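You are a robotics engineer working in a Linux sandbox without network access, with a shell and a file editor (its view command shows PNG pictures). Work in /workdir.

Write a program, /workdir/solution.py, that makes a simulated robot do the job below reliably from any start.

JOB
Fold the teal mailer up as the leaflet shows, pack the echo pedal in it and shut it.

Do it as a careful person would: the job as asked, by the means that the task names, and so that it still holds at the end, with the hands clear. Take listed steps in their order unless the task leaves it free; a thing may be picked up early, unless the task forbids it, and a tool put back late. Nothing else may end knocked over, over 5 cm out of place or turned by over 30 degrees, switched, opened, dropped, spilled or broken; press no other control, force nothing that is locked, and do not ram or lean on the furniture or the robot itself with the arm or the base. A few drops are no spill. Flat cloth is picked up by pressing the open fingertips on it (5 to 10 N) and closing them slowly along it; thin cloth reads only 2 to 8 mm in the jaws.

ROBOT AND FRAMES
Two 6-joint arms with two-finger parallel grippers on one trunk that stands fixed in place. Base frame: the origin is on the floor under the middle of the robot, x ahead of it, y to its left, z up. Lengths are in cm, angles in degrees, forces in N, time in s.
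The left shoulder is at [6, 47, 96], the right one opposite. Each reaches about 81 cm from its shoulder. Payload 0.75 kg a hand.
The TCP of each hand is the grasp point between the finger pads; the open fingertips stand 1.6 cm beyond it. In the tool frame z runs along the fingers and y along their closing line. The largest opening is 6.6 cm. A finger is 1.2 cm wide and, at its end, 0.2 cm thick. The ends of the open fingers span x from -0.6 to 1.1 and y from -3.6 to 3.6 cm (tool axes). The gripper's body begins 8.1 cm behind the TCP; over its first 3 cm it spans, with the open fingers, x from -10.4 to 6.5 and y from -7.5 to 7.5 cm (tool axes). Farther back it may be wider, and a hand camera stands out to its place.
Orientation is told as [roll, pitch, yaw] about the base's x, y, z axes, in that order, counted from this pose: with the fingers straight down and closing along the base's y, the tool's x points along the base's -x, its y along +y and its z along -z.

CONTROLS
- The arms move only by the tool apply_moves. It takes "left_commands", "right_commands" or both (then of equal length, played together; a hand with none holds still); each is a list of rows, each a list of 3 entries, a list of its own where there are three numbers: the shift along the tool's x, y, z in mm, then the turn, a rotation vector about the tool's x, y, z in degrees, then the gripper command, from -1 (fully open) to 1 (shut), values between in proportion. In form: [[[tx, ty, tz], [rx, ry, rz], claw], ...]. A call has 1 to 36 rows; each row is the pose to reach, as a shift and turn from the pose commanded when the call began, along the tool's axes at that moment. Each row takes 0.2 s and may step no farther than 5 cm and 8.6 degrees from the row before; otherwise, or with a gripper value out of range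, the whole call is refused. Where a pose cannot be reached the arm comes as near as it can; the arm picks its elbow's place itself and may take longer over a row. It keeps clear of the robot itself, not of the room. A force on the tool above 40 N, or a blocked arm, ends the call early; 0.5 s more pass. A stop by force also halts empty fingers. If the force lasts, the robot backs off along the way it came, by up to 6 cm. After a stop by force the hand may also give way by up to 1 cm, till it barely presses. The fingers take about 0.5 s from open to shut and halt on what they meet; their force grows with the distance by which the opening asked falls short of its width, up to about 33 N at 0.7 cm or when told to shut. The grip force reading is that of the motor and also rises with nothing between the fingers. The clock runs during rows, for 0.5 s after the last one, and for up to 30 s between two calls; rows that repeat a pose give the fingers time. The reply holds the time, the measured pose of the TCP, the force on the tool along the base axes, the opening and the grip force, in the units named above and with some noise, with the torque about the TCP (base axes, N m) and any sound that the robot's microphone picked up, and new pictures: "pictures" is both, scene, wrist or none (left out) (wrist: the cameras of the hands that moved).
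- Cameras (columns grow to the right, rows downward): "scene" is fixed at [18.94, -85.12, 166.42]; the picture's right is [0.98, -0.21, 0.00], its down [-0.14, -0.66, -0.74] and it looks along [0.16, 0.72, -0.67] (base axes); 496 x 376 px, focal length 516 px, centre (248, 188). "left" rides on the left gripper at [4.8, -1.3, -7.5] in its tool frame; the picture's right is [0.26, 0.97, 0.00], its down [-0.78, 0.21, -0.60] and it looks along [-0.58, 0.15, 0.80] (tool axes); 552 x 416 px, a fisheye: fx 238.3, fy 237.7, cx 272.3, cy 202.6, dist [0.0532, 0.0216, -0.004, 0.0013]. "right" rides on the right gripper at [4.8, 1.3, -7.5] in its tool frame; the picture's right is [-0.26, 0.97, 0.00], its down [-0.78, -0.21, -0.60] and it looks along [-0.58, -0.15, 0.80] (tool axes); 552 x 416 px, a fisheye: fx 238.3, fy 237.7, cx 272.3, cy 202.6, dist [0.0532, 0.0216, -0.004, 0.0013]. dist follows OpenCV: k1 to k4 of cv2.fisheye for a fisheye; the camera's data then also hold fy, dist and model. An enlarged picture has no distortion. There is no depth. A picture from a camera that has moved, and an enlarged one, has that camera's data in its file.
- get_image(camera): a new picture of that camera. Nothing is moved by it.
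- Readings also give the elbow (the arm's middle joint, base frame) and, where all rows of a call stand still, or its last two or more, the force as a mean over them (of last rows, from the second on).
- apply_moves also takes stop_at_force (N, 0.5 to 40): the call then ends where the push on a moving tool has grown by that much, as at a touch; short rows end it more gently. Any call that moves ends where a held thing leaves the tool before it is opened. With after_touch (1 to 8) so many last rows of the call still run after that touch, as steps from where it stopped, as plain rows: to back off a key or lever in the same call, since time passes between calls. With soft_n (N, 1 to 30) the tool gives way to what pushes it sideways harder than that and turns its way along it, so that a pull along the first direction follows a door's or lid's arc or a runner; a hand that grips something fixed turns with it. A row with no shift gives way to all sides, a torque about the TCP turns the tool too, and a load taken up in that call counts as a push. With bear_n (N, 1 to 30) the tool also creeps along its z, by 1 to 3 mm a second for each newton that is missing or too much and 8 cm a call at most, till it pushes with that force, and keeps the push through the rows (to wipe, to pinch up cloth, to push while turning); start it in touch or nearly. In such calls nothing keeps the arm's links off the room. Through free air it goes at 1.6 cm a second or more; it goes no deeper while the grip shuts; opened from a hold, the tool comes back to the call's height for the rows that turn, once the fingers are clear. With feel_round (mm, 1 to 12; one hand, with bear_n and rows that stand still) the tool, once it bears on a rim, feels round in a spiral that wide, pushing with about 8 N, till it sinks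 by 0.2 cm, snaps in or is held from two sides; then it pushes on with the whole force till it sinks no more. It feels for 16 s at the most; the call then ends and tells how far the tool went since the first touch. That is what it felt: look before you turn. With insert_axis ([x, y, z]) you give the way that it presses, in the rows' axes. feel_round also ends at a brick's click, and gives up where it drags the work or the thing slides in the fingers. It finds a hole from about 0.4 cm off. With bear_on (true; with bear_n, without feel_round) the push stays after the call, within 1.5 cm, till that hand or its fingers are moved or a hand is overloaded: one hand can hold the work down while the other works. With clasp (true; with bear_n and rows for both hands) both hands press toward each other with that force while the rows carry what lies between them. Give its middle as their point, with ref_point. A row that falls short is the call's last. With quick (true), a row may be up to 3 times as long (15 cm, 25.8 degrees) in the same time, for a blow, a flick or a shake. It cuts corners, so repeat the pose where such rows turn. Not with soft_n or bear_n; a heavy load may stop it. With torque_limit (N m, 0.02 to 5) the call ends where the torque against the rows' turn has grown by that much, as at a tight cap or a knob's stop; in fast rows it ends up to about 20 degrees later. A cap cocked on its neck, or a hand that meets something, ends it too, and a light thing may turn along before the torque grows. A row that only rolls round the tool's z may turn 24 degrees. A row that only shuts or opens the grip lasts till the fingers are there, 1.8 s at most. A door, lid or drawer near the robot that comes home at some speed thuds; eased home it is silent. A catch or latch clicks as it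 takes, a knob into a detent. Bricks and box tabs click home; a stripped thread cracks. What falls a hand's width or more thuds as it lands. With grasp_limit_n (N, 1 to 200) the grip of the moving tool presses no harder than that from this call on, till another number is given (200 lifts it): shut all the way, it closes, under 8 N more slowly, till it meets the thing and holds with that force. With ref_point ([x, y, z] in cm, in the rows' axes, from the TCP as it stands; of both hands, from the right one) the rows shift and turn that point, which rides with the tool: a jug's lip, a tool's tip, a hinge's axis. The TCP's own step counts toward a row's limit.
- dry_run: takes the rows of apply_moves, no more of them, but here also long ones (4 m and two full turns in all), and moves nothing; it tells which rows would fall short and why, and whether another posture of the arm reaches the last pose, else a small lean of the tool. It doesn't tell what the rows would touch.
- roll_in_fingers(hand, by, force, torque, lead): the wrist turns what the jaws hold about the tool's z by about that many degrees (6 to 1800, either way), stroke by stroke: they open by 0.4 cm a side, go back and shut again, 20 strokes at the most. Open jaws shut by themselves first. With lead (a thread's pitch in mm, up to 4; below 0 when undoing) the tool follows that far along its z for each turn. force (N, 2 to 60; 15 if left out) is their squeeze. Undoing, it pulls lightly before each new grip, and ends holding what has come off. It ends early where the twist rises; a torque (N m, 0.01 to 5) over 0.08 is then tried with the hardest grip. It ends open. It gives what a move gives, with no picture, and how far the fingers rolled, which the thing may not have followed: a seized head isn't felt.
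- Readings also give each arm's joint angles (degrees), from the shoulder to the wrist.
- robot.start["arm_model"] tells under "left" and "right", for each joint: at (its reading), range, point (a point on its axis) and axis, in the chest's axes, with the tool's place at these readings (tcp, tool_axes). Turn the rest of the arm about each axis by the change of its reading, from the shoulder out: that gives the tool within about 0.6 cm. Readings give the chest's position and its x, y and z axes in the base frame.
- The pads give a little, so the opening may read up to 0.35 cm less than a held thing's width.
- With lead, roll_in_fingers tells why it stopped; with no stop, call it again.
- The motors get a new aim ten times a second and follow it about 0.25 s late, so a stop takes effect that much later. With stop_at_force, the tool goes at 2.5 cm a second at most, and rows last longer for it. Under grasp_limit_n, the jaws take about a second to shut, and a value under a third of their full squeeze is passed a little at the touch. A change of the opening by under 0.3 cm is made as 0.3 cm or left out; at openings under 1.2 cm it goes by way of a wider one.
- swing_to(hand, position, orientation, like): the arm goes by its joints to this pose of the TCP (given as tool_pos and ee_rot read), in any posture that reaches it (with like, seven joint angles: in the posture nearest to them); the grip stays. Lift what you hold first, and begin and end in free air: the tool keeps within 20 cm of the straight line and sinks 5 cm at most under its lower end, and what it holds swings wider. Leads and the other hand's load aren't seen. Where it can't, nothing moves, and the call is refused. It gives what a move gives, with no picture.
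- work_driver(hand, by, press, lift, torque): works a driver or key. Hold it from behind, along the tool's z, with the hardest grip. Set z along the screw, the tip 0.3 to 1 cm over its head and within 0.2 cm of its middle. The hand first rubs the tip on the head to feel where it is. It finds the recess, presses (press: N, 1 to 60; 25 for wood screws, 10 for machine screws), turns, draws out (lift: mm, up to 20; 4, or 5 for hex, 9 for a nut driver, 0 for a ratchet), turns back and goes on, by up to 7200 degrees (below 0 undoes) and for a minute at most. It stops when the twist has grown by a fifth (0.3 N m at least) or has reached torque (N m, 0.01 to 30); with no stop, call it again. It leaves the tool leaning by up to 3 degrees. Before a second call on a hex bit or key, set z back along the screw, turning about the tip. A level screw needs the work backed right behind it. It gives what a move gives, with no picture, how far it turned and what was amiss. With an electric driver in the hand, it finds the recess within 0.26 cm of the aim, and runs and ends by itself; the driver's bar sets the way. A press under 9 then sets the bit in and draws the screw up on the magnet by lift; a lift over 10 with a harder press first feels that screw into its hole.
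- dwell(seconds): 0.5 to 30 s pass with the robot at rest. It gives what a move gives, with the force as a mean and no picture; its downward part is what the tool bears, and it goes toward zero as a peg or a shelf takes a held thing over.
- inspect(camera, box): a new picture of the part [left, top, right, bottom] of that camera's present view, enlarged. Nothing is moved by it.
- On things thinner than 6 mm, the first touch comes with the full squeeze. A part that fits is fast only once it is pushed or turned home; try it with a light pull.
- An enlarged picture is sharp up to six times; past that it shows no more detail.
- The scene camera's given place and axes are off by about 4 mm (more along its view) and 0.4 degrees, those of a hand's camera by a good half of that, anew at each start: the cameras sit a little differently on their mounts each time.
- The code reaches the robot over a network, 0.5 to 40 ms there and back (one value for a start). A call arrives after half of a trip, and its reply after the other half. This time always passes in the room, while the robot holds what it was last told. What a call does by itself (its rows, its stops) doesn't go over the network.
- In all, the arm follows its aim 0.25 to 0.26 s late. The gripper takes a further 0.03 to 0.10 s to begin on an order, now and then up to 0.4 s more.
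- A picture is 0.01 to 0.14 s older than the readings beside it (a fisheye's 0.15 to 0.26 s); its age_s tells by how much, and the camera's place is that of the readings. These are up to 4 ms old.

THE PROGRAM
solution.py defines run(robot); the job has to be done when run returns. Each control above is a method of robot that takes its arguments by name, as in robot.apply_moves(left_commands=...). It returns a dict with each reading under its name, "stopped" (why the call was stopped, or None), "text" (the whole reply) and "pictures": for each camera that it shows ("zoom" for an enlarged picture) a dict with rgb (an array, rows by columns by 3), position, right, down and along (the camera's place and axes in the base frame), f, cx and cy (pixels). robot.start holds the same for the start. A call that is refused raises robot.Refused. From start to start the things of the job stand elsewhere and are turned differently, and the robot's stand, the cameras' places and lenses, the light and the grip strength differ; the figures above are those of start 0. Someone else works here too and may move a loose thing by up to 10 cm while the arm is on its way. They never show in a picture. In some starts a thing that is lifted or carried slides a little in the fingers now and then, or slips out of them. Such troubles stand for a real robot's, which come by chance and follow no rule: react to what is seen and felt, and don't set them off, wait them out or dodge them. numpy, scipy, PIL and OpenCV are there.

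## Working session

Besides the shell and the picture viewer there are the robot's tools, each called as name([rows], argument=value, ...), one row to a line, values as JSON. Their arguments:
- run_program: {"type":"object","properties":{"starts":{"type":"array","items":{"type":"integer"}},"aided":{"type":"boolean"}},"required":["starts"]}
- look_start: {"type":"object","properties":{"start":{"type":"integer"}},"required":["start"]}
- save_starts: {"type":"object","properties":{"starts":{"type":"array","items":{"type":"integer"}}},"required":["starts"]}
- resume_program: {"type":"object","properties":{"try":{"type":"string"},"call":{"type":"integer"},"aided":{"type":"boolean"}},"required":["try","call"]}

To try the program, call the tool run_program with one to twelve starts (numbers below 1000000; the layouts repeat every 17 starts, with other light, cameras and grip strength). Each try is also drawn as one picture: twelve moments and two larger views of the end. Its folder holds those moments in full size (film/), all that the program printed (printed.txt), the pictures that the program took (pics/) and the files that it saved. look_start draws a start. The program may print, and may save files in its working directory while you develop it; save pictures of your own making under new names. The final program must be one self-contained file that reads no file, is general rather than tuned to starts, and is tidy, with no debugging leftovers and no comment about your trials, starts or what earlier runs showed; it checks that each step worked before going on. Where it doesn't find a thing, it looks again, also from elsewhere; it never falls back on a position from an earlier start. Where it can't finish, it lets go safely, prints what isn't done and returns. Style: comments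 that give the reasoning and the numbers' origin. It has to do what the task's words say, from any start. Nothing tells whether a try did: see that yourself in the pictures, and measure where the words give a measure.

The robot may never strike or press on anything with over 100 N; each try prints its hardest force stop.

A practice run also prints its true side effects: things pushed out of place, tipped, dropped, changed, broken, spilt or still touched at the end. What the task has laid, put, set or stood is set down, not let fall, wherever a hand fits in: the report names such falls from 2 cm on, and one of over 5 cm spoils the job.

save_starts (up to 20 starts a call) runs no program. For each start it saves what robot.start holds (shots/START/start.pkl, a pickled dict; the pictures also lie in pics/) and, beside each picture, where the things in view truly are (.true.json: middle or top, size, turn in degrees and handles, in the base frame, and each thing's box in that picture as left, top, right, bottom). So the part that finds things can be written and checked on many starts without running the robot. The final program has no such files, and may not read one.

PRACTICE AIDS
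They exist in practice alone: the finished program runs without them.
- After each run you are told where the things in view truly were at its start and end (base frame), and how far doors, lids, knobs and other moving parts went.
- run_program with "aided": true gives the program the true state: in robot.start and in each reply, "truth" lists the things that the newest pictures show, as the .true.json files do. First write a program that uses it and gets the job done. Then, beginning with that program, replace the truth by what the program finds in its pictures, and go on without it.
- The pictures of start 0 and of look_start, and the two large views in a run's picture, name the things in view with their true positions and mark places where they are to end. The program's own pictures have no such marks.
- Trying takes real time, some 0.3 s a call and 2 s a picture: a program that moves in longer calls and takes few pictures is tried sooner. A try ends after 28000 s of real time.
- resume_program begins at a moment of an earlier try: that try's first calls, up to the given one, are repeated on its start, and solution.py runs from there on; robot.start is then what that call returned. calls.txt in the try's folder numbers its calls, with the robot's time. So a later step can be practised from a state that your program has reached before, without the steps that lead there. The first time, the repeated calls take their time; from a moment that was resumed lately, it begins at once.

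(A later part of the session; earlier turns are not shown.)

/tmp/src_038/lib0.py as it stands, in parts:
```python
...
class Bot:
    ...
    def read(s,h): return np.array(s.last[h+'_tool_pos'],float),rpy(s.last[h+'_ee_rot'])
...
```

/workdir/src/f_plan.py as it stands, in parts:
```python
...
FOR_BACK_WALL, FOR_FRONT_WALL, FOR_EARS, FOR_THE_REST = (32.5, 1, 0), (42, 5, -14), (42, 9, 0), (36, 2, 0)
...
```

```bash
cd /workdir && cat src/e_job.py
```

```text
# ----------------------------------------------------------------------------- moves

NO_PUSH = np.zeros(3)
TOWARD_LID = {"back": 1, "front": -1}


def lean(hand, out=0.0, back=0.0, roll=0.0):
    """Tool axes in the mailer's frame: rolled about the fingers, then leaned outward and toward the lid."""
    s = SIDE[hand]
    direction = np.array([np.tan(np.radians(back)), s * np.tan(np.radians(out)), 1.0])
    axis = np.cross(UP, direction)
    return rot(unit(axis) * np.degrees(np.arctan(np.linalg.norm(axis)))) @ rot((0, 0, s * roll)) @ DOWN


def drawn_back(pose, distance):
    return (pose[0] - distance * pose[1][:, 2], *pose[1:3], NO_PUSH)


class Moves:
    """What the hands do to the mailer. Points are (u, v, height) in its frame, in cm."""

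    def __init__(self, robot):
        self.robot, self.hands = robot, Hands(robot)
        self.mailer = None

    def pose(self, hand, point, axes, opening=0.0, finger=0, push=NO_PUSH):
        """A path's entry, from the mailer's frame. finger: the outer (1) or inner (-1) fingertip goes to the point."""
        axes = self.mailer.axes @ axes
        tip = self.mailer.world(point) - finger * SIDE[hand] * opening / 2 * axes[:, 1]
        return tip, axes, opening, self.mailer.axes @ push

    def on(self, name, angle, flat):
        """Where a point of the flat panel is, in the mailer's frame, once its crease is at that angle."""
        return self.mailer.local(self.mailer.folded({name: angle}).point(name, flat))

    def fingertip(self, hand, finger=0):
        tip, axes = self.hands[hand].pose()
        return self.mailer.local(tip + finger * SIDE[hand] * self.hands[hand].width / 2 * axes[:, 1])

    def go(self, hand, path, **options):
        self.hands.play({hand: path}, **options)

    def wait(self, seconds):
        self.hands.take(self.robot.dwell(seconds=seconds))

    def travel(self, goals, **options):
        """Through free air: the fingertips go straight, and the wrist turns as its joints would, within their ranges."""
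        paths = {}
        for hand, (tip, axes, opening, _) in goals.items():
            arm = self.hands[hand]
            if not arm.sure:
                self.hands.swing(hand, *arm.goal[:2])
            a, b = arm.solve(*arm.goal[:2])[0], arm.solve(tip, axes)[0]
            paths[hand] = [(arm.goal[0] + f * (tip - arm.goal[0]), arm.chain(a + f * (b - a))[1],
                            arm.goal[2] + f * (opening - arm.goal[2]), NO_PUSH) for f in np.linspace(0, 1, 5)[1:]]
        self.hands.play(paths, speed=20, turn_speed=40, **options)

    def park(self, *hands):
        self.travel({hand: self.pose(hand, (0, SIDE[hand] * 24, 16), lean(hand, 35, 0, -20), MAX_OPEN) for hand in hands})

    def back_off(self, hand, distance=5.0):
        return drawn_back(self.hands[hand].goal, distance)

    def release(self, hand, distance=5.0):
        """Straight up first: a fingertip that leaves sideways takes the card along."""
        tip, axes, opening = self.hands[hand].goal
        return [(tip, axes, opening, NO_PUSH), (tip + UP, axes, opening, NO_PUSH), drawn_back((tip + UP, axes, opening), distance)]

    def holds_card(self, hand):
        return self.hands[hand].width > 0.08

    # --- sliding and holding

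    def drag(self, place, heading):
        """Slide the mailer over the table under the fingertips of both hands."""
        flat = self.mailer.angles["back"] < 15
        point, back = ((8.6, 12.0), 10) if flat else ((0.0, 13.5), 0)

        def both(mailer, height):
            axes = {hand: rot((0, 0, mailer.heading / 2)) @ lean(hand, 28, back) for hand in HANDS}
            return {hand: (mailer.world((point[0], SIDE[hand] * point[1], height)), axes[hand], 0.0, NO_PUSH) for hand in HANDS}
        start = self.mailer
        self.travel(both(start, 9.0))
        self.confirm()
        self.hands.play({hand: [pose] for hand, pose in both(start, 1.5).items()})
        last = both(start, CARD)
        self.hands.play({hand: [(*pose[:3], -4 * UP)] for hand, pose in last.items()}, speed=4, rest=0)
        paths = {hand: [] for hand in HANDS}
        shift, turn = np.array([*place, start.place[2]]) - start.place, heading - start.heading
        for f in np.linspace(0, 1, 7)[1:]:
            self.mailer = Mailer(start.place + f * shift, start.heading + f * turn, start.angles)
            now = both(self.mailer, CARD)
            for hand in HANDS:
                paths[hand].append((*now[hand][:3], 4 * unit(now[hand][0] - last[hand][0]) - 4 * UP))
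            last = now
        self.hands.play(paths, speed=5)
        self.hands.play({hand: self.release(hand, 6) for hand in HANDS})
        self.park(*HANDS)

    def pull(self, place, heading):
        """Slide the box by its front wall, with both hands."""
        def both(*steps):
            return {hand: [self.on_front(hand, *step, lift=1.0, v=5.8) for step in steps] for hand in HANDS}
        self.travel({hand: path[0] for hand, path in both((4.0, 5.0)).items()})
        self.confirm()
        self.hands.play(both((4.0,), (), ()), speed=8)
        self.mailer = Mailer([*place, self.mailer.place[2]], heading, self.mailer.angles)
        self.hands.play(both(()), speed=5, turn_speed=15)
        self.hands.play(both((3.0,), (3.0, 5.0)))

    def hold(self, hand, point, axes, force=14.0):
        """Pin the card to the table with the outer fingertip."""
        def at(height, push=0.0):
            return self.pose(hand, (*point, height), axes, 1.2, 1, -push * UP)
        self.travel({hand: drawn_back(at(1.3), 6)})
        self.confirm()
        self.go(hand, [at(1.3)])
        self.go(hand, [at(CARD), at(CARD, force)], speed=4, rest=0)

    def on_front(self, hand, opening=0.0, out=0.0, lift=0.0, press=0.0, v=4.5):
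        """The hand's pose as it holds the front wall by its faces."""
        axes = lean(hand, 25, 0, -90)
        point = np.array([-5.9 + 0.1 * lift, SIDE[hand] * v, 2.4 + lift]) - out * axes[:, 2]
        return self.pose(hand, point, axes, opening, push=-press * UP)

    # --- front and back wall

    def prise(self, hand, name, edge, axes, bite=1.1, to=50.0):
        """Lift a flat panel by its cut edge: a fingertip pushes on the edge and friction takes it up the arc."""
        edge, inward = np.array([*edge, 0.0]), np.cross(PANELS[name].axis, UP)

        def at(point):
            return self.pose(hand, point, axes, MAX_OPEN, 1)
        self.travel({hand: at(edge - 1.2 * inward + 5 * UP)})
        self.go(hand, [at(edge - 1.2 * inward + 1.2 * UP)])
        self.go(hand, [at(edge - 1.2 * inward - 0.5 * UP)], speed=3)
        low = (self.fingertip(hand, 1)[2] - 0.2) * UP
        self.log("table", hand, low[2] + 0.2)
        self.go(hand, [at(edge - 1.0 * inward + low), at(edge + 0.8 * inward + low)], speed=3)
        self.go(hand, [at(self.on(name, a, edge + bite * inward) + low) for a in np.linspace(0, to, 7)[1:]], speed=4)
        self.note("up", hand)
        self.go(hand, [at(self.on(name, to, edge - 1.5 * inward)), at(edge - 2.0 * inward + 3 * UP)], speed=8)

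    def on_ear(self, hand, wall, angles, opening=0.0, slant=37.0):
        """The hand's pose as it holds an ear by its faces, with the wall and the ear at these angles."""
        name, s, t = f"{hand} {wall} ear", SIDE[hand], TOWARD_LID[wall]
        turn, shift = self.mailer.folded({wall: angles[0], name: angles[1]}).frames()[name]
        z, x = np.array([-t * sin(slant), -s * cos(slant), 0]), np.array([t * cos(slant), -s * sin(slant), 0])
        return shift + turn @ (t * 9.0, s * 12.4, CARD / 2), turn @ np.column_stack([x, np.cross(z, x), z]), opening, NO_PUSH

    def raise_wall(self, wall, hand="left", to=150.0):
        other, s, t = OTHER[hand], SIDE[hand], TOWARD_LID[wall]
        ear = f"{hand} {wall} ear"
        self.park(hand)
        self.hold(other, (t * 8.3, -s * 4.5), lean(other, 20, 8))
        axes = self.on_ear(hand, wall, (0, 45))[1]
        upper = axes[:, 1] * np.sign(axes[2, 1])

        def under(v, z, opening=MAX_OPEN):
            return self.mailer.world((t * (9.0 + 0.3 * (v - 12)), s * v, z)) + opening / 2 * upper, axes, opening, NO_PUSH
        if self.mailer.angles[ear] < 15:
            self.prise(hand, ear, (t * 8.3, s * 15.0), lean(hand, 28))
            self.go(hand, [self.back_off(hand, 4)])
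        self.travel({hand: under(16.5, 5)})
        self.go(hand, [under(16, 0.7)], speed=8)
        self.go(hand, [under(14, 0.7), under(12.2, 1.2), under(11.6, 2.1, 4.0)]
                + [self.on_ear(hand, wall, (0, 45), opening) for opening in (1, 0, 0)], speed=5)
        self.note("clamped", hand)
        self.go(other, self.release(other, 8))
        self.park(other)
        end = (0, 45)
        if self.holds_card(hand):
            def at(a):
                return self.on_ear(hand, wall, (a, np.interp(a, (0, 30, 90, 150), (45, 32, 0, -24))))
            self.go(hand, [at(a) for a in np.linspace(10, to, 11)], speed=6)
            self.wait(6)
            self.note("folded", hand)
            self.go(hand, [at(a) for a in (135, 120, 105, 90)], speed=6)
            self.mailer, end = self.mailer.folded({wall: 84}), (90, 0)
        self.go(hand, [self.on_ear(hand, wall, end, 3.0), drawn_back(self.on_ear(hand, wall, end, 3.0), 8)])
        self.park(hand)

    # --- ears

    def fold_ear(self, hand, wall, to=154.0):
        name, s = f"{hand} {wall} ear", SIDE[hand]

        def at(a):
            if wall == "back":
                axes, point = lean(hand, 56, -np.interp(a, (60, 150), (0, 28))), (8.4, s * 13.6, -0.5)
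            else:
                axes, point = lean(hand, 15, -10, 90), (-8.6, s * 13.5, -1.1)
            return self.pose(hand, self.on(name, a, point), axes)
        start = self.mailer.angles[name] - 18
        self.travel({hand: drawn_back(at(start), 7)})
        self.go(hand, [at(start)], speed=8)
        self.go(hand, [at(a) for a in np.linspace(start, to, 13)[1:]], speed=5)
        self.wait(4)
        self.note(name, hand)
        self.go(hand, [at(a) for a in np.linspace(to, 70, 6)[1:]], speed=6)
        self.go(hand, [self.back_off(hand, 9)])
        self.mailer = self.mailer.folded({name: 90})

    def fold_ears(self, hand, walls):
        other = OTHER[hand]
        self.park(hand)
        self.hold(other, (0.0, SIDE[other] * 13.5), lean(other, 30))
        for wall in walls:
            self.fold_ear(hand, wall)
            self.park(hand)
        self.go(other, self.release(other, 8))

    # --- side walls

    def raise_side(self, hand):
        other, s, u = OTHER[hand], SIDE[hand], -3.0
        up, down = self.on_front(other, lift=3.0), self.on_front(other)

        def low(v, z):
            return self.pose(hand, (u, s * v, z), lean(hand, 45), MAX_OPEN, 1)

        def behind(a):
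            point = self.on(hand + " outer", a, (u, s * 19.0, -0.1))
            return self.pose(hand, point, lean(hand, np.interp(a, (20, 75), (45, 30))), MAX_OPEN, 1)
        self.travel({hand: low(24.5, 8)})
        self.hands.play({hand: [low(23.5, 0.8), low(20.0, 0.8)], other: [up, up]}, speed=8)
        self.note("under", hand)
        self.hands.play({hand: [behind(12), behind(20)], other: [down, self.on_front(other, press=10)]}, speed=4)
        self.go(hand, [behind(a) for a in np.linspace(30, 84, 6)], speed=6)
        self.wait(2)
        self.note("raised", hand)
        self.go(hand, [behind(60), behind(40), low(22, 9)], speed=8)

    def straighten(self, hand):
        def at(u, v):
            return self.pose(hand, (u, SIDE[hand] * v, 12.5), lean(hand, 60))
        self.travel({hand: at(3, 21)})
        self.go(hand, [at(15, 19), at(15, 10)], speed=12)
        self.go(hand, [at(5, 10)], speed=6)
        self.note("back", hand)
        self.go(hand, [at(9, 10), at(9, 19)], speed=8)

    def roll_side(self, hand):
        s, u = SIDE[hand], -2.2

        def at(v, z, out, opening):
            return self.pose(hand, (u, s * v, z), lean(hand, out, np.interp(out, (8, 30), (-13, 0))), opening, 1)

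        def astride(z, opening, out=0.0, press=0.0):
            return self.pose(hand, (u, s * 9.5, z), lean(hand, out, -13), opening, push=-press * UP)
        self.travel({hand: at(23, 10, 45, 2)})
        self.note("ready", hand)
        self.go(hand, [at(22, 2, 55, 2)], speed=12)
        # (outer fingertip's v and height, lean, opening)
        steps = [(17, 1.7, 55, 2), (14.0, 2.0, 55, 3.2), (12.3, 3.4, 55, 4.5), (10.5, 4.2, 55, 5.3), (10.2, 4.3, 45, 5.3),
                 (10.1, 4.3, 30, 5.0), (10.1, 4.3, 15, 4.7), (10.1, 4.2, 3, 4.5)]
        self.go(hand, [at(*step) for step in steps], speed=5)
        self.note("over", hand)
        self.go(hand, [at(10.1, 3.0, 2, 3.9), at(10.1, 2.3, 1, 3.4), at(10.1, 0.8, 0, 3.2)], speed=4)
        self.go(hand, [at(10.1, 0.8, -3, 2.4), astride(1.2, 1.6, -4), astride(1.8, 0.7, -4), astride(2.0, 0.7, -4)], speed=3)
        self.note("shut", hand)
        self.go(hand, [astride(1.6, 0.7), astride(1.2, 0.7, 0, 14)], speed=1.5, rest=3)
        self.note("slid", hand)
        self.go(hand, [astride(1.0, 1.3, 0, 3), astride(1.0, 2.5), astride(7.5, 2.5)])

    def seat_side(self, hand):
        def top(z, press=0.0):
            return self.pose(hand, (-1.5, SIDE[hand] * 9.25, z), lean(hand, 0, -15), push=-press * UP)
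        self.travel({hand: top(8)})
        self.go(hand, [top(6.3), top(5.8, 12)], speed=4, rest=3)
        self.note("pressed", hand)
        self.go(hand, [top(6.0), top(10)])

    def fold_side(self, hand):
        other = OTHER[hand]
        self.park(hand)
        self.travel({other: self.on_front(other, 4.0, 7.0)})
        self.confirm()
        self.go(other, [self.on_front(other, 4.0), self.on_front(other), self.on_front(other)], speed=8)
        if self.mailer.angles[hand + " outer"] < 25:
            self.raise_side(hand)
        else:
            self.go(other, [self.on_front(other, press=10)], speed=4)
        if self.mailer.angles["back"] < 81:
            self.straighten(hand)
        self.roll_side(hand)
        self.seat_side(hand)
        self.go(other, [self.on_front(other, 3.0), self.on_front(other, 3.0, 8.0)])
        self.mailer = self.mailer.folded({f"{hand} {part}": 90 for part in ("outer", "top", "inner")})

    # --- pedal

    def pedal_grasp(self, hand, place, heading):
        """The pedal's frame and the hand's lean in it that leave the arm most to spare, on the table and in the box."""
        arm, best = self.hands[hand], None
        for turn, roll, tilt, out in itertools.product((0, 180), (-90, 90), range(-15, 16, 5), (15, 22, 30, 38)):
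            frame = rot((0, 0, heading + turn))
            axes = frame @ lean(hand, out, tilt, roll)
            spare = min(arm.spare(place + 1.3 * UP, axes), arm.spare(place + 7 * UP, axes),
                        arm.spare(self.mailer.world((-1, 0, 2)), self.mailer.axes @ lean(hand, out, -4, roll)))
            score = min(spare, 1.0) - 0.02 * abs(tilt) - 0.004 * out
            if best is None or score > best[0]:
                best = score, frame, out, tilt, roll
        self.log("grasp", best[0], best[2:])
        return best[1:]

    def pack(self, hand="right"):
        self.park(*HANDS)
        place, heading = self.find_pedal(hand)
        frame, out, tilt, roll = self.pedal_grasp(hand, place, heading)

        def at(z, opening):
            return place + z * UP, frame @ lean(hand, out, tilt, roll), opening, NO_PUSH

        def in_box(u, v, z, opening=0.0, press=0.0):
            return self.pose(hand, (u, SIDE[hand] * v, z), lean(hand, out, -4, roll), opening, push=-press * UP)
        self.travel({hand: drawn_back(at(1.2, MAX_OPEN), 8)})
        again = self.see_pedal(hand)
        if np.linalg.norm(again[0] - place) > 1.0 or abs(wrap(again[1] - heading, 180)) > 10:
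            self.log("PEDAL MOVED", place, heading, again)
            return self.park(hand)
        self.go(hand, [at(1.2, MAX_OPEN)], speed=8)
        self.go(hand, [at(1.2, 0)] * 2)
        self.log("width", self.hands[hand].width)
        if self.hands[hand].width < 2.5:
            self.go(hand, [at(1.2, MAX_OPEN), drawn_back(at(1.2, MAX_OPEN), 8)])
            return self.park(hand)
        self.go(hand, [at(3.5, 0)], speed=6, carrying=True)
        self.travel({hand: in_box(-2.5, 22, 3.5)}, carrying=True)
        self.note("carried", hand)
        self.go(hand, [in_box(-2.5, 17, 9), in_box(-2.5, 2, 9), in_box(-0.6, 0, 7.5)], carrying=True)
        self.go(hand, [in_box(-0.6, 0, 2.5)], speed=8, carrying=True)
        self.go(hand, [in_box(-0.6, 0, 1.5, 0, 4)], speed=3)
        self.note("down", hand)
        self.go(hand, [in_box(-0.6, 0, 1.5, 5.0)] * 2 + [in_box(-0.6, 1.5, 7.5, 5.0), in_box(-4, 5, 12, 5.0)], speed=8)

    # --- wings, flap and lid

    def on_flap(self, hand, angle, opening=0.0):
        """The hand's pose as it holds the tuck flap by its faces, with the flap at that angle."""
        s, slant = SIDE[hand], 21 if hand == "left" else 40
        turn, shift = self.mailer.folded({"flap": angle}).frames()["flap"]
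        z, x = np.array([-cos(slant), -s * sin(slant), 0]), np.array([-sin(slant), s * cos(slant), 0])
        return shift + turn @ (25.8, s * 3.0, CARD / 2), turn @ np.column_stack([x, np.cross(z, x), z]), opening, NO_PUSH

    def hold_flap(self, hand):
        angle = self.mailer.angles["flap"]
        self.travel({hand: drawn_back(self.on_flap(hand, angle, 5.0), 6)})
        self.confirm()
        self.go(hand, [self.on_flap(hand, angle, opening) for opening in (5.0, 0, 0)], speed=8)

    def let_flap_go(self, hand):
        loose = self.on_flap(hand, self.mailer.angles["flap"], 3.0)
        self.go(hand, [self.on_flap(hand, self.mailer.angles["flap"]), loose, drawn_back(loose, 6)], speed=8)

    def fold_wing(self, hand, to=160.0):
        name, s = hand + " wing", SIDE[hand]

        def at(a):
            return self.pose(hand, self.on(name, a, (18.0, s * 12.4, -0.4)), lean(hand, 56, -np.interp(a, (60, 150), (0, 35))))
        start = self.mailer.angles[name] - 18
        self.hold_flap(OTHER[hand])
        self.park(hand)
        self.travel({hand: drawn_back(at(start), 7)})
        self.go(hand, [at(start)], speed=8)
        self.go(hand, [at(a) for a in np.linspace(start, to, 13)[1:]], speed=5)
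        self.wait(4)
        self.note(name, hand)
        self.go(hand, [at(a) for a in np.linspace(to, 75, 6)[1:]], speed=6)
        self.go(hand, [self.back_off(hand, 7)])
        self.let_flap_go(OTHER[hand])
        self.mailer = self.mailer.folded({name: 89})

    def fold_flap(self, hand="left", to=102.0):
        self.park(OTHER[hand])
        self.hold_flap(hand)
        self.go(hand, [self.on_flap(hand, a) for a in np.linspace(self.mailer.angles["flap"], to, 9)], speed=6)
        self.wait(3)
        self.note("flap", hand)
        self.go(hand, [self.on_flap(hand, a) for a in (90, 75)], speed=6)
        self.mailer = self.mailer.folded({"flap": 58})
        self.let_flap_go(hand)

    def on_corner(self, hand, lid, flap, down=3.5, slant=-5.0, push=NO_PUSH):
        """The hand's pose with one fingertip on the lid and the other that far down the flap, at these angles."""
        s = SIDE[hand]
        box = self.mailer.folded({"back": 90, "lid": lid, "flap": flap})
        a = box.point("lid", (np.interp(flap, (60, 110), (20.5, 19.0)), -s * 4.0, 0))
        b = box.point("flap", (22.9 + down, -s * 4.0, 0))
        y, outward = s * unit(a - b), np.cross(box.axes[:, 1], unit(b - a))
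        z = -cos(slant) * outward - sin(slant) * s * box.axes[:, 1]
        tip = (a + b) / 2 + 0.5 * abs(sin(slant)) * outward
        return tip, np.column_stack([np.cross(y, z), y, z]), np.linalg.norm(b - a), box.axes @ push

    def on_back(self, hand, v=4.5, gap=0.0, height=0.0):
        """The hand's pose with both fingertips against the outside of the back wall."""
        s, out, slant = SIDE[hand], 50, 24
        y = np.array([0, cos(out), -s * sin(out)])
        z = -np.array([sin(slant), s * cos(slant) * sin(out), cos(slant) * cos(out)])
        return self.pose(hand, (6.15 + gap, s * v, 3.0 + height), np.column_stack([np.cross(y, z), y, z]), 4.5)

    def shut(self, hand="left"):
        """One hand brings the lid down and tucks the flap in; the other one keeps the box from sliding back."""
        other = OTHER[hand]
        lid, flap = min(self.mailer.angles["lid"] + self.mailer.angles["back"] - 90, 50), self.mailer.angles["flap"]
        way_in = [self.on_back(other, 15, 2, 5), self.on_back(other, 8.5, 1.5, 1), self.on_back(other, gap=1)]

        def above(a, bend, height=0.0):
            # Only the fingertip on the flap touches: it pushes straight down, so the box stays where it is.
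            tip, axes, opening, push = self.on_corner(hand, max(a, 45), bend, slant=np.interp(a, (0, 50), (30, -5)))
            now, later = (self.mailer.folded({"back": 90, "lid": b, "flap": bend}).point("flap", (26.4, 0, 0))
                          for b in (a, max(a, 45)))
            return tip + now - later + height * UP, axes, opening, push
        self.park(*HANDS)
        self.travel({other: way_in[0], hand: above(lid, flap, 3.0)})
        self.confirm()
        self.go(other, way_in[1:])
        self.go(other, [self.on_back(other)], speed=3)
        shift = min(self.fingertip(other, 1)[0], self.fingertip(other, -1)[0]) - 6.4
        self.log("shift", shift)
        self.mailer = Mailer(self.mailer.world((shift, 0, 0)), self.mailer.heading, self.mailer.angles)
        self.go(hand, [above(lid, flap, 1.0)], speed=8)
        self.go(hand, [above(a, 72) for a in np.linspace(lid, 50, 7)], speed=4)
        self.note("lid", hand)
        tuck = np.array([3.0, 0, 0])
        self.go(hand, [self.on_corner(hand, 50, a, push=tuck) for a in np.linspace(80, 120, 5)], speed=4)
        self.note("tuck", hand)
        self.go(hand, [self.on_corner(hand, *a, push=tuck) for a in ((57, 120), (64, 120, 3.3), (70, 116, 2.7), (75, 112, 2.2))], speed=2)
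        self.note("in", hand)
        self.go(hand, [self.on_corner(hand, *a, 2.2) for a in ((77, 90), (79, 70), (81, 45), (83, 20))], speed=3)
        self.go(hand, [self.on_corner(hand, 88, 0), self.on_corner(hand, 91, -10), self.on_corner(hand, 91, -10, push=-5 * UP)], speed=2)
        self.go(other, way_in[::-1])
        self.wait(2)
        self.note("shut", hand)
        self.go(hand, self.release(hand, 7), speed=6)
        self.mailer = self.mailer.folded({"back": 91, "lid": 90, "flap": 89})
```

```bash
cd /workdir && cat src/f_plan.py src/dev.py e.py build.py
```

```text
# ----------------------------------------------------------------------------- the job

# Where the mailer has to lie for each step (x, y, heading).
FOR_BACK_WALL, FOR_FRONT_WALL, FOR_EARS, FOR_THE_REST = (32.5, 1, 0), (42, 5, -14), (42, 9, 0), (36, 2, 0)


class Job(Moves):
    def look(self):
        self.travel({hand: self.pose(hand, (-5, SIDE[hand] * 13, 19), lean(hand, 33, -3, -10), MAX_OPEN) for hand in HANDS},
                    rest=2, pictures="both")
        self.estimate()

    def latched(self, hand):
        outer, top, inner = (self.mailer.angles[f"{hand} {part}"] for part in ("outer", "top", "inner"))
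        return outer > 80 and top + inner > 165

    def next_step(self):
        """The first thing that is still to do: its name, where the mailer has to lie for it, and how it is done."""
        angles = self.mailer.angles
        for wall, spot in (("back", FOR_BACK_WALL), ("front", FOR_FRONT_WALL)):
            if angles[wall] < 55:
                return f"raise the {wall} wall", spot, lambda: self.raise_wall(wall)
        for hand in HANDS:
            walls = [wall for wall in TOWARD_LID if angles[f"{hand} {wall} ear"] < 80]
            if walls and not self.latched(hand):
                return f"fold the {hand} ears", FOR_EARS, lambda: self.fold_ears(hand, walls)
        for hand in HANDS:
            if not self.latched(hand):
                return f"roll the {hand} side wall", FOR_THE_REST, lambda: self.fold_side(hand)
        if not self.packed():
            return "pack the pedal", FOR_THE_REST, self.pack
        for hand in HANDS:
            if angles[hand + " wing"] < 82:
                return f"fold the {hand} wing", FOR_THE_REST, lambda: self.fold_wing(hand)
        if angles["flap"] < 40 and angles["lid"] < 25:
            return "fold the tuck flap", FOR_THE_REST, self.fold_flap
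        if angles["back"] + angles["lid"] < 175:
            return "shut the lid", FOR_THE_REST, self.shut
        return None

    def get_clear(self):
        self.hands.play({hand: [(*arm.goal[:2], max(arm.width, 2.5), NO_PUSH)] for hand, arm in self.hands.arms.items()})
        self.hands.play({hand: self.release(hand, 8) for hand in HANDS}, speed=6)

    def work(self):
        self.calibrate()
        tries = collections.Counter()
        while step := self.next_step():
            name, spot, action = step
            if np.hypot(*(self.mailer.place[:2] - spot[:2])) > 2.2 or abs(self.mailer.heading - spot[2]) > 6:
                move = self.pull if self.latched("left") or self.latched("right") else self.drag
                name, action = "move the mailer to " + name, lambda: move(spot[:2], spot[2])
            tries[name] += 1
            self.begin(name)
            if tries[name] > 3:
                raise GiveUp(name)
            try:
                action()
            except (Stopped, Moved) as why:
                self.log("interrupted", why)
                self.get_clear()
            self.look()

# ---- development harness
import pickle, os, time
X={}
np.set_printoptions(precision=2, suppress=True, linewidth=200)
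TN={'front':'front wall','back':'back wall','lid':'lid','flap':'tuck flap'}
for _h in HANDS:
    for _a,_b in (('outer','outer wall'),('top','wall top'),('inner','inner wall'),('front ear','front ear'),('back ear','back ear'),('wing','lid wing')): TN[_h+' '+_a]=_h+' '+_b
def short(n): return n if ' ' not in n else n[0]+'.'+{'outer':'O','top':'W','inner':'I','front ear':'fe','back ear':'be','wing':'wg'}[n.split(' ',1)[1]]
def true_mailer(truth,prior=None):
    T={t['name']:t for t in truth}; ang=dict(prior.angles) if prior else dict.fromkeys(CREASES,0.); seen=[]
    for n,k in TN.items():
        if 'teal mailer '+k in T: ang[n]=T['teal mailer '+k]['now']; seen.append(n)
    for par,kids in (('front',['left front ear','right front ear']),('back',['left back ear','right back ear']),('left outer',['left top']),('right outer',['right top']),('lid',['flap','left wing','right wing'])):
        ks=[k for k in kids if k in seen]
        if par in seen or not ks or 'teal mailer' not in T or (par=='lid' and 'back' not in seen): continue
        b=T['teal mailer']; pv=PANELS[ks[0]].pivot.copy()
        if b['tilt']>1: continue
        if 'ear' in ks[0]: pv[0]=8.73*(1 if par=='back' else -1)
        if 'wing' in ks[0]: pv[0]=16.99
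        t=T['teal mailer '+TN[ks[0]]]; flat=lambda a: Mailer([*b['centre'][:2],74],b['yaw']+90,{**ang,par:a})
        cost=lambda a: np.sum((flat(a).point(ks[0],pv)-t['pivot'])**2)+(0 if 'outer' in par or ks[0]=='flap' else 100*np.sum((flat(a).frames()[ks[0]][0]@PANELS[ks[0]].axis-t['axis'])**2))
        a=min(range(-30,175,8),key=cost); ang[par]=min(np.arange(a-5,a+5.1,1.),key=cost); seen.append(par)
    m=Mailer([0,0,0],0,ang); A=[];B=[]
    for n in seen:
        if 'teal mailer '+TN[n] in T and all(a in seen for a in ancestors(n)[1:]):
            pv=PANELS[n].pivot.copy()
            if 'ear' in n: pv[0]=8.73*(1 if 'back' in n else -1)
            if 'wing' in n: pv[0]=16.99
            A.append(m.point(n,pv)[:2]); B.append(T['teal mailer '+TN[n]]['pivot'][:2])
    if len(A)>=3:
        A=np.array(A)@[1,1j];B=np.array(B)@[1,1j]; z=((B-B.mean())*np.conj(A-A.mean())).sum(); z/=abs(z); c=B.mean()-z*A.mean()
        m=Mailer([c.real,c.imag,74],np.degrees(np.angle(z)),ang)
    elif 'teal mailer' in T: m=Mailer([*T['teal mailer']['centre'][:2],74],T['teal mailer']['yaw']+90,ang)
    elif prior: m=prior.folded(ang)
    m.seen=seen; m.tilt=T.get('teal mailer',{}).get('tilt'); return m
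def mstr(m):
    seen=getattr(m,'seen',CREASES)
    return f"[{m.place[0]:.2f} {m.place[1]:.2f} h{m.heading:.1f}{' TILT%s'%m.tilt if getattr(m,'tilt',0) else ''}] "+' '.join(f"{short(n)}{a:.0f}{'' if n in seen else '?'}" for n,a in m.angles.items() if abs(a)>=.7)
LOG=open('notes.txt','w',buffering=1)
def log(*a): print(*a,file=LOG); (SIMMODE and print(*a))
SIMMODE=False
class Rec:
    def __init__(s,r,n0=0): s._r=r; s.start=r.start; s.Refused=r.Refused; s.n=n0; s.log=[('start',{},s._strip(r.start))]; s.stops=0
    def _strip(s,rep): return {k:(v if k!='pictures' else {c:{a:x for a,x in p.items() if a!='rgb'} for c,p in v.items()}) for k,v in rep.items()}
    def __getattr__(s,n):
        f=getattr(s._r,n)
        def g(**k):
            rep=f(**k); s.n+=1; s.log.append((n,k,s._strip(rep)))
            if rep.get('stopped'): log('  STOP',s.n,rep['stopped'][:110]); s.stops+='left the tool' not in rep['stopped']
            if rep.get('heard'): log('  heard',s.n,rep['heard'])
            for l in rep.get('text','').split('\n'):
                if 'short' in l: log('  >>',s.n,l[:200])
            for t in rep.get('truth') or []:
                if t['name']=='echo pedal':
                    old=s.__dict__.get('pedal'); s.pedal=t
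                    if old and np.linalg.norm(np.array(old['centre'])-t['centre'])>.5: log('  pedal',s.n,t['centre'],t['yaw'],t['tilt'])
            return rep
        return g
    def dump(s): pickle.dump(s.log,open('log.pkl','wb'))
CAL=[((30,18,22),(0,0,-20)),((34,16,14),(25,-8,30)),((32,14,14),(30,15,-50)),((38,16,14),(-5,10,-90)),((30,16,12),(-5,-25,-60)),((36,18,14),(40,-10,-10)),((34,18,18),(0,10,20))]
class Dev(Job):
    bias=np.zeros(3); dh=0.; tm=None; said=None; done=(); marks=()
    log=staticmethod(log)
    def truth(s,r=None):
        r=r or s.hands.reply
        if 'sim' in r: s.tm=r['sim']
        elif r.get('truth'): s.tm=true_mailer(r['truth'],s.tm)
        return s.tm
    def snap(s,cam):
        if 'sim' in s.hands.reply: return s.truth()
        return s.truth(s.robot.get_image(camera=cam))
    def note(s,t,cam):
        m=s.snap(cam); H=s.hands; p=s.said=s.said or Mailer([0,0,0],0); out=[]
        if np.hypot(*(m.place-p.place)[:2])>.25 or abs(m.heading-p.heading)>1: out.append(f"[{m.place[0]:.1f} {m.place[1]:.1f} h{m.heading:.0f}]"); p.place,p.heading=m.place,m.heading
        if getattr(m,'tilt',0): out.append(f'TILT{m.tilt}')
        for n,a in m.angles.items():
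            if abs(a-p.angles[n])>=1.5: out.append(f"{short(n)}{a:.0f}"); p.angles[n]=a
        for h in HANDS:
            O,W,I=[m.angles[h+' '+k] for k in ('outer','top','inner')]; d=lambda a:np.array([cos(a),sin(a)])
            if O+W+I>245 and h==cam and t in('shut','slid','pressed') and m.angles['lid']<30: out.append(f"tab{np.array([9.83,.15])+5.51*d(O)+.68*d(O+W)+5.58*d(O+W+I)}")
            e=s.mailer.local(H[h].pose()[0])-s.mailer.local(H[h].goal[0])
            if abs(e).max()>.55: out.append(f"{h[0]}{e.round(1)}F{s.F(h)}".replace('  ',' '))
        log('   ',s.robot.n,t,*out,f'w{H[cam].width:.2f}')
    def mark(s,kind,*a): s.marks+=((kind,len(s.robot.log)-1,(s.mailer.place,s.mailer.heading,s.mailer.angles),*a),)
    def estimate(s):
        s.mark('look'); s.tm=s.tm.folded({n:a for n,a in s.mailer.angles.items() if 'ear' not in n}) if s.tm else None
        m=s.truth(); s.mailer=Mailer(m.place+s.bias,m.heading+s.dh,m.angles); log(s.robot.n,'look',mstr(m)); s.said=Mailer(m.place,m.heading,m.angles); s.save()
    def confirm(s):
        if 'sim' not in s.hands.reply: s.hands.take(s.robot.apply_moves(left_commands=[[[0,0,0],[0,0,0],float(1-2*s.hands['left'].command[2]/MAX_OPEN)]],right_commands=[[[0,0,0],[0,0,0],float(1-2*s.hands['right'].command[2]/MAX_OPEN)]],pictures='both'))
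        s.mark('confirm'); m=s.truth()
        if np.linalg.norm(m.place+s.bias-s.mailer.place)>1: log('MAILER MOVED',s.robot.n,mstr(m)); raise Moved()
    def begin(s,name): s.done+=(name,); log('==',name,f"t{s.hands.reply['t']:.0f}"); assert s.robot.stops<3 and len(s.done)<X.get('steps',30)
    def true_pedal(s):
        r=s.hands.reply
        if 'sim' in r: p,R=r['sim_pedal']; return np.array([*p[:2],74.]),np.degrees(np.arctan2(R[1,0],R[0,0]))+90
        t=s.robot.pedal; return np.array([*t['centre'][:2],74.])+s.bias,t['yaw']
    def packed(s): return (abs(s.mailer.local(s.true_pedal()[0])[:2])<(5,7)).all()
    def find_pedal(s,h):
        s.travel({h:(np.array([46,-25,90.]),lean(h,10,-22),MAX_OPEN,NO_PUSH)},rest=2,pictures='both'); s.mark('pedal'); return s.true_pedal()
    def see_pedal(s,h): s.snap(h); s.mark('pedal'); return s.true_pedal()
    def calibrate(s):
        H=s.hands; se=np.zeros(6); views=[]
        if s.mailer: return
        for h in HANDS: H.swing(h,np.array([30,SIDE[h]*22,98.]),lean(h,0,0,-20))
        if 'sim' in H.reply: s.mailer=s.truth(); return
        for k,(p,a) in enumerate(CAL):
            H.play({h:[(np.array([p[0],SIDE[h]*p[1],74+p[2]]),lean(h,*a),6.6,NO_PUSH)] for h in HANDS},pictures='both' if k==0 else 'wrist',rest=2)
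            for h in HANDS: views.append(View(H.reply['pictures'][h],H[h]))
            if k==0: views.append(View(H.reply['pictures']['scene'],None,se))
            log('  cal',mstr(s.truth()))if k in(0,6) else s.truth()
        m=find_blank(views[:3],74.)
        m,a,b=fit(views,m,np.r_[2,2,.001,5,np.zeros(16)],(40,30,20,12,8,5,4,4),True)
        t=s.tm; s.bias=m.place-t.place; s.dh=m.heading-t.heading; s.mailer=m; s.scene_error=se
        log('cal',a,b,s.bias,s.dh)
        if np.linalg.norm(s.bias)>1: s.bias=np.zeros(3); s.dh=0; s.mailer=t
        for h in HANDS: H[h].goal=H[h].pose()+(6.6,)
        s.save()
    def save(s):
        if 'sim' in s.hands.reply: return
        pickle.dump(({k:v for k,v in s.__dict__.items() if k not in('hands','mailer','tm','said','robot')},{h:a.__dict__ for h,a in s.hands.arms.items()},[(m.place,m.heading,m.angles) for m in (s.mailer,s.tm)],s.robot.__dict__.get('pedal')),open(f'ck{s.robot.n}.pkl','wb'))
    def load(s,name,n):
        d,arms,ms,s.robot.pedal=pickle.load(open(f'/workdir/runs/{name}/ck{n}.pkl','rb')); s.__dict__.update(d); s.done=s.marks=()
        for h in HANDS: s.hands[h].__dict__.update(arms[h])
        s.mailer,s.tm=[Mailer(*m) for m in ms]; s.robot.n=n
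    def F(s,h): return (s.hands[h].force@s.mailer.axes).round().astype(int)
def run(robot):
    global SIMMODE
    SIMMODE='sim' in robot.start
    if 'arm_model' not in robot.start: robot.start.update({k:v for k,v in pickle.load(open('/workdir/shots/7/start.pkl','rb')).items() if k=='arm_model'})
    robot=Rec(robot); J=Dev(robot)
    try: steps(J); print('DONE',len(J.done))
    except Exception as e:
        import traceback; log(traceback.format_exc()); print('FAIL',repr(e)[:80],len(J.done),J.done[-1:])
    finally: robot.dump(); pickle.dump(J.marks,open('marks.pkl','wb'))
SIM=dict(place=(35.9,0),heading=-27,mu_card=.7,mu_finger=1.5,pedal=(59.6,-21.4,9))
def steps(J):
    J.work()
import glob,sys
s=''.join(open(f).read() for f in sorted(glob.glob('/workdir/src/[a-z]_*.py')))
if 'final' not in sys.argv: s+=open('/workdir/src/dev.py').read()+open('/workdir/e.py').read()
open('/workdir/solution.py','w').write(s); compile(s,'solution.py','exec')
```

```bash
cd /workdir && cat src/d_see.py tl.py
```

```text
# ----------------------------------------------------------------------------- seeing

def sample(image, pixels):
    """The image's values at these pixels; NaN off the picture."""
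    pixels = np.asarray(pixels, np.float32)
    flat = pixels.reshape(-1, 2)
    flat = np.vstack([flat, np.zeros((-len(flat) % 512 or 512, 2), np.float32)]).reshape(-1, 512, 2)
    values = cv2.remap(image, flat, None, cv2.INTER_LINEAR, borderMode=cv2.BORDER_CONSTANT, borderValue=[np.nan] * 4)
    return values.reshape(-1, *image.shape[2:])[:pixels.size // 2].reshape(pixels.shape[:-1] + image.shape[2:])


class View:
    """A picture, and the place and axes (right, down, along) of its camera once the known errors are taken out."""

    def __init__(self, picture, arm=None, scene_error=None):
        self.lens = {key: picture.get(key) for key in ("f", "fy", "cx", "cy", "dist", "model")}
        self.told = np.array(picture["position"]), np.column_stack([picture[k] for k in ("right", "down", "along")])
        self.arm, self.scene_error = arm, scene_error
        if arm:
            self.joints, self.tool = arm.joints.copy(), arm.axes.copy()
        self.jitter = np.zeros(6)   # what is left for this picture alone: shift and turn in the base frame
        self.rgb = cv2.GaussianBlur(picture["rgb"].astype(np.float32), (0, 0), 0.7)
        self.bright = self.rgb.mean(-1)
        # Green minus red is strongly positive on the card and negative on wood, floor and pedal, in any light.
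        self.teal = self.rgb[..., 1] - self.rgb[..., 0]
        self.update()

    def update(self):
        p, axes = self.told
        if self.arm:
            turn, shift = self.arm.correction(self.joints)
            p = turn @ (p + self.tool @ self.arm.mount[:3]) + shift
            axes = turn @ rot(self.tool @ self.arm.mount[3:]) @ axes
        else:
            p, axes = p + self.scene_error[:3], rot(self.scene_error[3:]) @ axes
        self.place, self.axes = p + self.jitter[:3], rot(self.jitter[3:]) @ axes

    def project(self, points):
        x, y, z = np.moveaxis((np.asarray(points, float) - self.place) @ self.axes, -1, 0)
        lens = self.lens
        if lens["model"] == "fisheye":
            r = np.hypot(x, y) + 1e-9
            t = np.arctan2(r, z)
            scale = t * (1 + sum(k * t ** (2 * i + 2) for i, k in enumerate(lens["dist"]))) / r
            scale = np.where(t < 1.2, scale, 1e4 / r)   # the lens's circle ends at about 70 degrees
            return np.stack([lens["cx"] + lens["f"] * scale * x, lens["cy"] + lens["fy"] * scale * y], -1)
        z = np.maximum(z, 1e-3)
        return np.stack([lens["cx"] + lens["f"] * x / z, lens["cy"] + lens["f"] * y / z], -1)


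def table_grid(height, step):
    xs, ys = np.arange(0, 90, step), np.arange(-60, 60, step)
    return np.stack([*np.meshgrid(xs, ys), np.full((len(ys), len(xs)), height)], -1)


def find_blank(views, height, step=0.75):
    """Rough place of the flat blank: its outline is slid and turned over a map of the table's teal and bare spots."""
    grid = table_grid(height, step)
    votes = 0
    for view in views:
        pixels = view.project(grid)
        bright = np.nan_to_num(sample(view.bright, pixels))
        tint = np.nan_to_num(sample(view.teal, pixels)) / (bright + 15)
        votes = votes + np.where(tint > 0.25, 1.0, np.where((tint < -0.05) & (bright > 70), -1.0, 0.0))
    votes = np.clip(votes, -1, 1).astype(np.float32)
    half, best = int(30 / step), (0, None)
    for heading in range(-180, 180, 3):
        shape = np.zeros((2 * half + 1, 2 * half + 1), np.float32)
        for panel in PANELS.values():
            corners = half + panel.outline @ rot((0, 0, heading))[:2, :2].T / step
            cv2.fillPoly(shape, [np.round(16 * corners).astype(np.int32)], 1.0, shift=4)
        rim = cv2.dilate(shape, np.ones((7, 7), np.uint8)) - shape
        score = cv2.filter2D(votes, -1, shape - rim, borderType=cv2.BORDER_CONSTANT) / (shape.sum() + rim.sum())
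        if score.max() > best[0]:
            best = score.max(), Mailer(grid[np.unravel_index(score.argmax(), score.shape)], heading)
    return best[1] if best[0] > 0.35 else None


class Outline:
    """The mailer's cut edges as one view should see them."""

    def __init__(self, view, mailer):
        frames = mailer.frames()
        turns, shifts = (np.array([frames[name][k] for name in NAMES]) for k in (0, 1))
        turn = turns[EDGE_PANEL]
        middle = shifts[EDGE_PANEL] + np.einsum("nij,nj->ni", turn, EDGE_PLACE)
        along, out = (np.einsum("nij,nj->ni", turn, d) for d in (EDGE_ALONG, EDGE_OUT))
        to_camera = unit(view.place - middle)
        facing = (turn[:, :, 2] * to_camera).sum(1)
        self.points = middle + turn[:, :, 2] * (np.sign(facing) * CARD / 2)[:, None]
        self.pixels = view.project(self.points)
        across = unit(view.project(self.points + 0.05 * along) - self.pixels)[:, ::-1] * (1, -1)
        sign = np.sign(((view.project(self.points + 0.05 * out) - self.pixels) * across).sum(1))
        self.normals = across * sign[:, None]
        # Pixels that each point moves along its normal for a centimetre along x, y and z.
        self.gain = np.stack([((view.project(self.points + 0.01 * d) - self.pixels) * self.normals).sum(1) / 0.01
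                              for d in np.eye(3)], 1)
        height, width = view.teal.shape
        self.seen = (self.pixels > 3).all(1) & (self.pixels < (width - 4, height - 4)).all(1) & (abs(facing) > 0.15)
        self.seen &= ~hidden(frames, view.place, self.points)
        # The edge is an outline against the table only if nothing of the mailer lies just beyond it.
        beyond = self.points + 0.7 * unit(self.gain)
        self.against_table = ~hidden(frames, view.place, view.place + 3 * (beyond - view.place))
        pivots = np.array([frames[name][1] + frames[name][0] @ PANELS[name].pivot for name in CREASES])
        axes = np.array([frames[name][0] @ PANELS[name].axis for name in CREASES])
        swing = np.radians(np.cross(axes, self.points[:, None] - pivots)) * MOVED_BY[EDGE_PANEL][..., None]
        spin = np.radians(np.cross(UP, self.points - mailer.place))
        self.by_mailer = np.column_stack([self.gain, (self.gain * spin).sum(1), (self.gain[:, None] * swing).sum(2)])
        self.by_camera = -np.column_stack([self.gain, np.radians(np.cross(self.points - view.place, self.gain))])


def hidden(frames, eye, points):
    """Which of the points lie behind a panel, seen from the eye."""
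    result = np.zeros(len(points), bool)
    for name, (turn, shift) in frames.items():
        a, b = (eye - shift) @ turn, (points - shift) @ turn
        face = CARD if a[2] > CARD / 2 else 0.0
        f = (face - a[2]) / (b[:, 2] - a[2] + 1e-12)
        between = (f > 0) & ((1 - f) * np.linalg.norm(b - a, axis=1) > 0.1)
        if between.any():
            result[between] |= inside(PANELS[name].outline, (a + f[between, None] * (b[between] - a))[:, :2])
    return result


def match_edges(view, outline, reach):
    """For the outline's points: how many pixels outward the picture's edge lies, and which points found one."""
    index = np.flatnonzero(outline.seen & outline.against_table)
    steps = np.arange(-reach - 4, reach + 4.1, 0.5)
    pixels = outline.pixels[index, None] + steps[:, None] * outline.normals[index, None]
    teal, bright = sample(view.teal, pixels), sample(view.bright, pixels)
    tint = teal / (bright + 15)
    drop = np.nan_to_num(teal[:, 6:-10] - teal[:, 10:-6])
    fits = (tint[:, :-16] > 0.15) & (tint[:, 16:] < -0.03) & (bright[:, 16:] > 45)
    score = np.where(fits, drop, 0) * np.exp(-0.5 * (steps[8:-8] / reach) ** 2)
    best, around = score.argmax(1), np.arange(-4, 5)
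    near = np.take_along_axis(drop, np.clip(best[:, None] + around, 0, drop.shape[1] - 1), 1)
    weight = np.maximum(near - 0.5 * near[:, 4:5], 0)
    offset = steps[8:-8][best] + 0.5 * (weight * around).sum(1) / (weight.sum(1) + 1e-9)
    found = score.max(1, initial=0) > 5
    return index[found], offset[found]


# How far the calibration's parts may be off (cm and degrees), from the robot's description.
OFFSET_SPREAD = np.array([1.0, 1.0, 1.0, 2.5, 2.0, 2.5])
MOUNT_SPREAD = np.array([0.25] * 3 + [0.25] * 3)
SCENE_SPREAD = np.array([0.6] * 3 + [0.4] * 3)
JITTER_SPREAD = np.array([0.05] * 3 + [0.1] * 3)


def fit(views, mailer, spread, reaches, calibrate=False):
    """Move the mailer's model onto its edges in the views (robust Gauss-Newton). Returns it and the share that fits.

    spread: how far x, y, table height, heading and each crease may be from the given mailer.
    With calibrate, the arms' joint offsets and the cameras' errors are fitted too.
    """
    state = np.array([*mailer.place, mailer.heading, *mailer.angles.values()])
    blocks = [(state, state.copy(), np.maximum(spread, 1e-4))]
    if calibrate:
        for view in views:
            parts = ([(view.arm.offset, OFFSET_SPREAD), (view.arm.mount, MOUNT_SPREAD)] if view.arm
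                     else [(view.scene_error, SCENE_SPREAD)])
            blocks += [(value, np.zeros(6), sigma) for value, sigma in parts if not any(value is b[0] for b in blocks)]
    blocks += [(view.jitter, np.zeros(6), JITTER_SPREAD * (1 if view.arm else 0.3)) for view in views]
    starts = np.cumsum([0] + [len(block[0]) for block in blocks])
    column = {id(block[0]): slice(a, b) for block, a, b in zip(blocks, starts, starts[1:])}
    stiffness = np.concatenate([block[2] for block in blocks]) ** -2.0
    for reach in reaches:
        rows, offsets = [], []
        for view in views:
            outline = Outline(view, mailer)
            index, offset = match_edges(view, outline, reach)
            row, by_camera = np.zeros((len(index), starts[-1])), outline.by_camera[index]
            row[:, column[id(state)]], row[:, column[id(view.jitter)]] = outline.by_mailer[index], by_camera
            if calibrate and view.arm:
                row[:, column[id(view.arm.offset)]] = by_camera @ view.arm.jacobian(view.joints + view.arm.offset, view.place)
                row[:, column[id(view.arm.mount)]] = by_camera @ np.kron(np.eye(2), view.tool)
            elif calibrate:
                row[:, column[id(view.scene_error)]] = by_camera
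            rows.append(row)
            offsets.append(offset)
        rows, offsets = np.vstack(rows), np.concatenate(offsets)
        pull = stiffness * np.concatenate([mean - value for value, mean, _ in blocks])
        noise, step = max(0.7, reach / 5), np.zeros(starts[-1])
        for k in range(6):
            weight = noise ** -2 / (1 + ((offsets - rows @ step) / (noise * (3 if k < 2 else 1))) ** 2)
            information = rows.T @ (rows * weight[:, None]) + np.diag(stiffness)
            step = np.linalg.solve(information, rows.T @ (weight * offsets) + pull)
        for value, _, _ in blocks:
            value += step[column[id(value)]]
        for view in views:
            view.update()
        mailer = Mailer(state[:3], state[3], zip(CREASES, state[4:]))
    mailer.error = np.sqrt(np.diag(np.linalg.inv(information))[:len(state)])
    return mailer, int((abs(offsets - rows @ step) < 1.2).sum()), len(offsets)

import json,glob,sys,numpy as np,cv2
from PIL import Image,ImageDraw
exec(open('/workdir/src/lib0.py').read())
def load(f):
    d=json.load(open(f[:-4]+'.json')); d={k:(np.array(v) if isinstance(v,list) else v) for k,v in d.items()}
    d['rgb']=np.array(Image.open(f).convert('RGB')); return d
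def sheet(ims,c,name,scale=1,labels=None,gamma=1):
    ims=[Image.open(i).convert('RGB') if isinstance(i,str) else Image.fromarray(i) if isinstance(i,np.ndarray) else i for i in ims]
    if gamma!=1: ims=[i.point(lambda v:255*(v/255)**gamma) for i in ims]
    ims=[i.resize((int(i.size[0]*scale),int(i.size[1]*scale)),Image.LANCZOS) for i in ims]
    w=max(i.size[0] for i in ims);h=max(i.size[1] for i in ims)
    r=(len(ims)+c-1)//c
    S=Image.new('RGB',(w*c,h*r)); D=ImageDraw.Draw(S)
    for k,i in enumerate(ims):
        S.paste(i,(w*(k%c),h*(k//c)))
        if labels: D.text((w*(k%c)+3,h*(k//c)+3),str(labels[k]),fill=(255,255,0))
    S.save(name)
def lastrun(): return sorted(glob.glob('/workdir/runs/*'),key=lambda s:int(s.split('/')[-1].split('_')[0]))[-1]
def ortho(pic,o,a,b,ra,rb,s):
    A,B=np.meshgrid(np.arange(ra[0],ra[1],1/s),np.arange(rb[0],rb[1],1/s))
    uv=project(pic,o+A[...,None]*a+B[...,None]*b).astype(np.float32)
    im=cv2.remap(pic['rgb'],uv[...,0],uv[...,1],cv2.INTER_LINEAR)
    return im
def grid(im,ra,rb,s,step=1):
    im=im.copy(); ov=im.copy()
    for x in range(int(np.ceil(ra[0])),int(ra[1])+1,step):
        X=int((x-ra[0])*s); cv2.line(ov,(X,0),(X,im.shape[0]),(255,0,0) if x%5==0 else (0,0,0),1)
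    for y in range(int(np.ceil(rb[0])),int(rb[1])+1,step):
        Y=int((y-rb[0])*s); cv2.line(ov,(0,Y),(im.shape[1],Y),(255,0,0) if y%5==0 else (0,0,0),1)
    im=cv2.addWeighted(im,.7,ov,.3,0)
    for x in range(int(np.ceil(ra[0])),int(ra[1])+1):
        if x%5==0: cv2.putText(im,str(x),(int((x-ra[0])*s)+2,12),0,.45,(255,0,0),1)
    for y in range(int(np.ceil(rb[0])),int(rb[1])+1):
        if y%5==0: cv2.putText(im,str(y),(2,int((y-rb[0])*s)-2),0,.45,(255,0,0),1)
    return im
def loadlog(run):
    """log entries with rgb attached (pictures matched in order per camera)"""
    log=pickle.load(open(run+'/log.pkl','rb')); files={}
    for f in sorted(glob.glob(run+'/pics/*.png'),key=lambda s:int(s.split('/')[-1].split('_')[0])): files.setdefault(f.split('_')[-1][:-4],[]).append(f)
    for n,a,rep in log:
        for c,p in (rep.get('pictures') or {}).items():
            fs=files.get(c,[])
            while fs:
                f=fs.pop(0); j=json.load(open(f[:-4]+'.json'))
                if np.allclose(j['position'],p['position'],atol=.011) and abs(j['cx']-p['cx'])<.2 and abs(j.get('age_s',0)-p.get('age_s',0))<1e-3: p['file']=f; break
    return log
def rgbof(p): return dict(p,rgb=np.array(Image.open(p['file']).convert('RGB')))
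```

```bash
cd /workdir && python3 - <<'E'
import re
s=open('src/f_plan.py').read()
s=s.replace('FOR_BACK_WALL, FOR_FRONT_WALL, FOR_EARS, FOR_THE_REST = (32.5, 1, 0), (42, 5, -14), (42, 9, 0), (36, 2, 0)','FOR_BACK_WALL, FOR_FRONT_WALL, FOR_EARS, FOR_THE_REST, FOR_LID = (32.5, 1, 0), (42, 5, -14), (42, 9, 0), (36, 2, 0), (35, 2, 0)')
s=s.replace('return "shut the lid", FOR_THE_REST, self.shut','return "shut the lid", FOR_LID, self.shut')
open('src/f_plan.py','w').write(s)
E
python3 build.py
```

```text
(no output)
```

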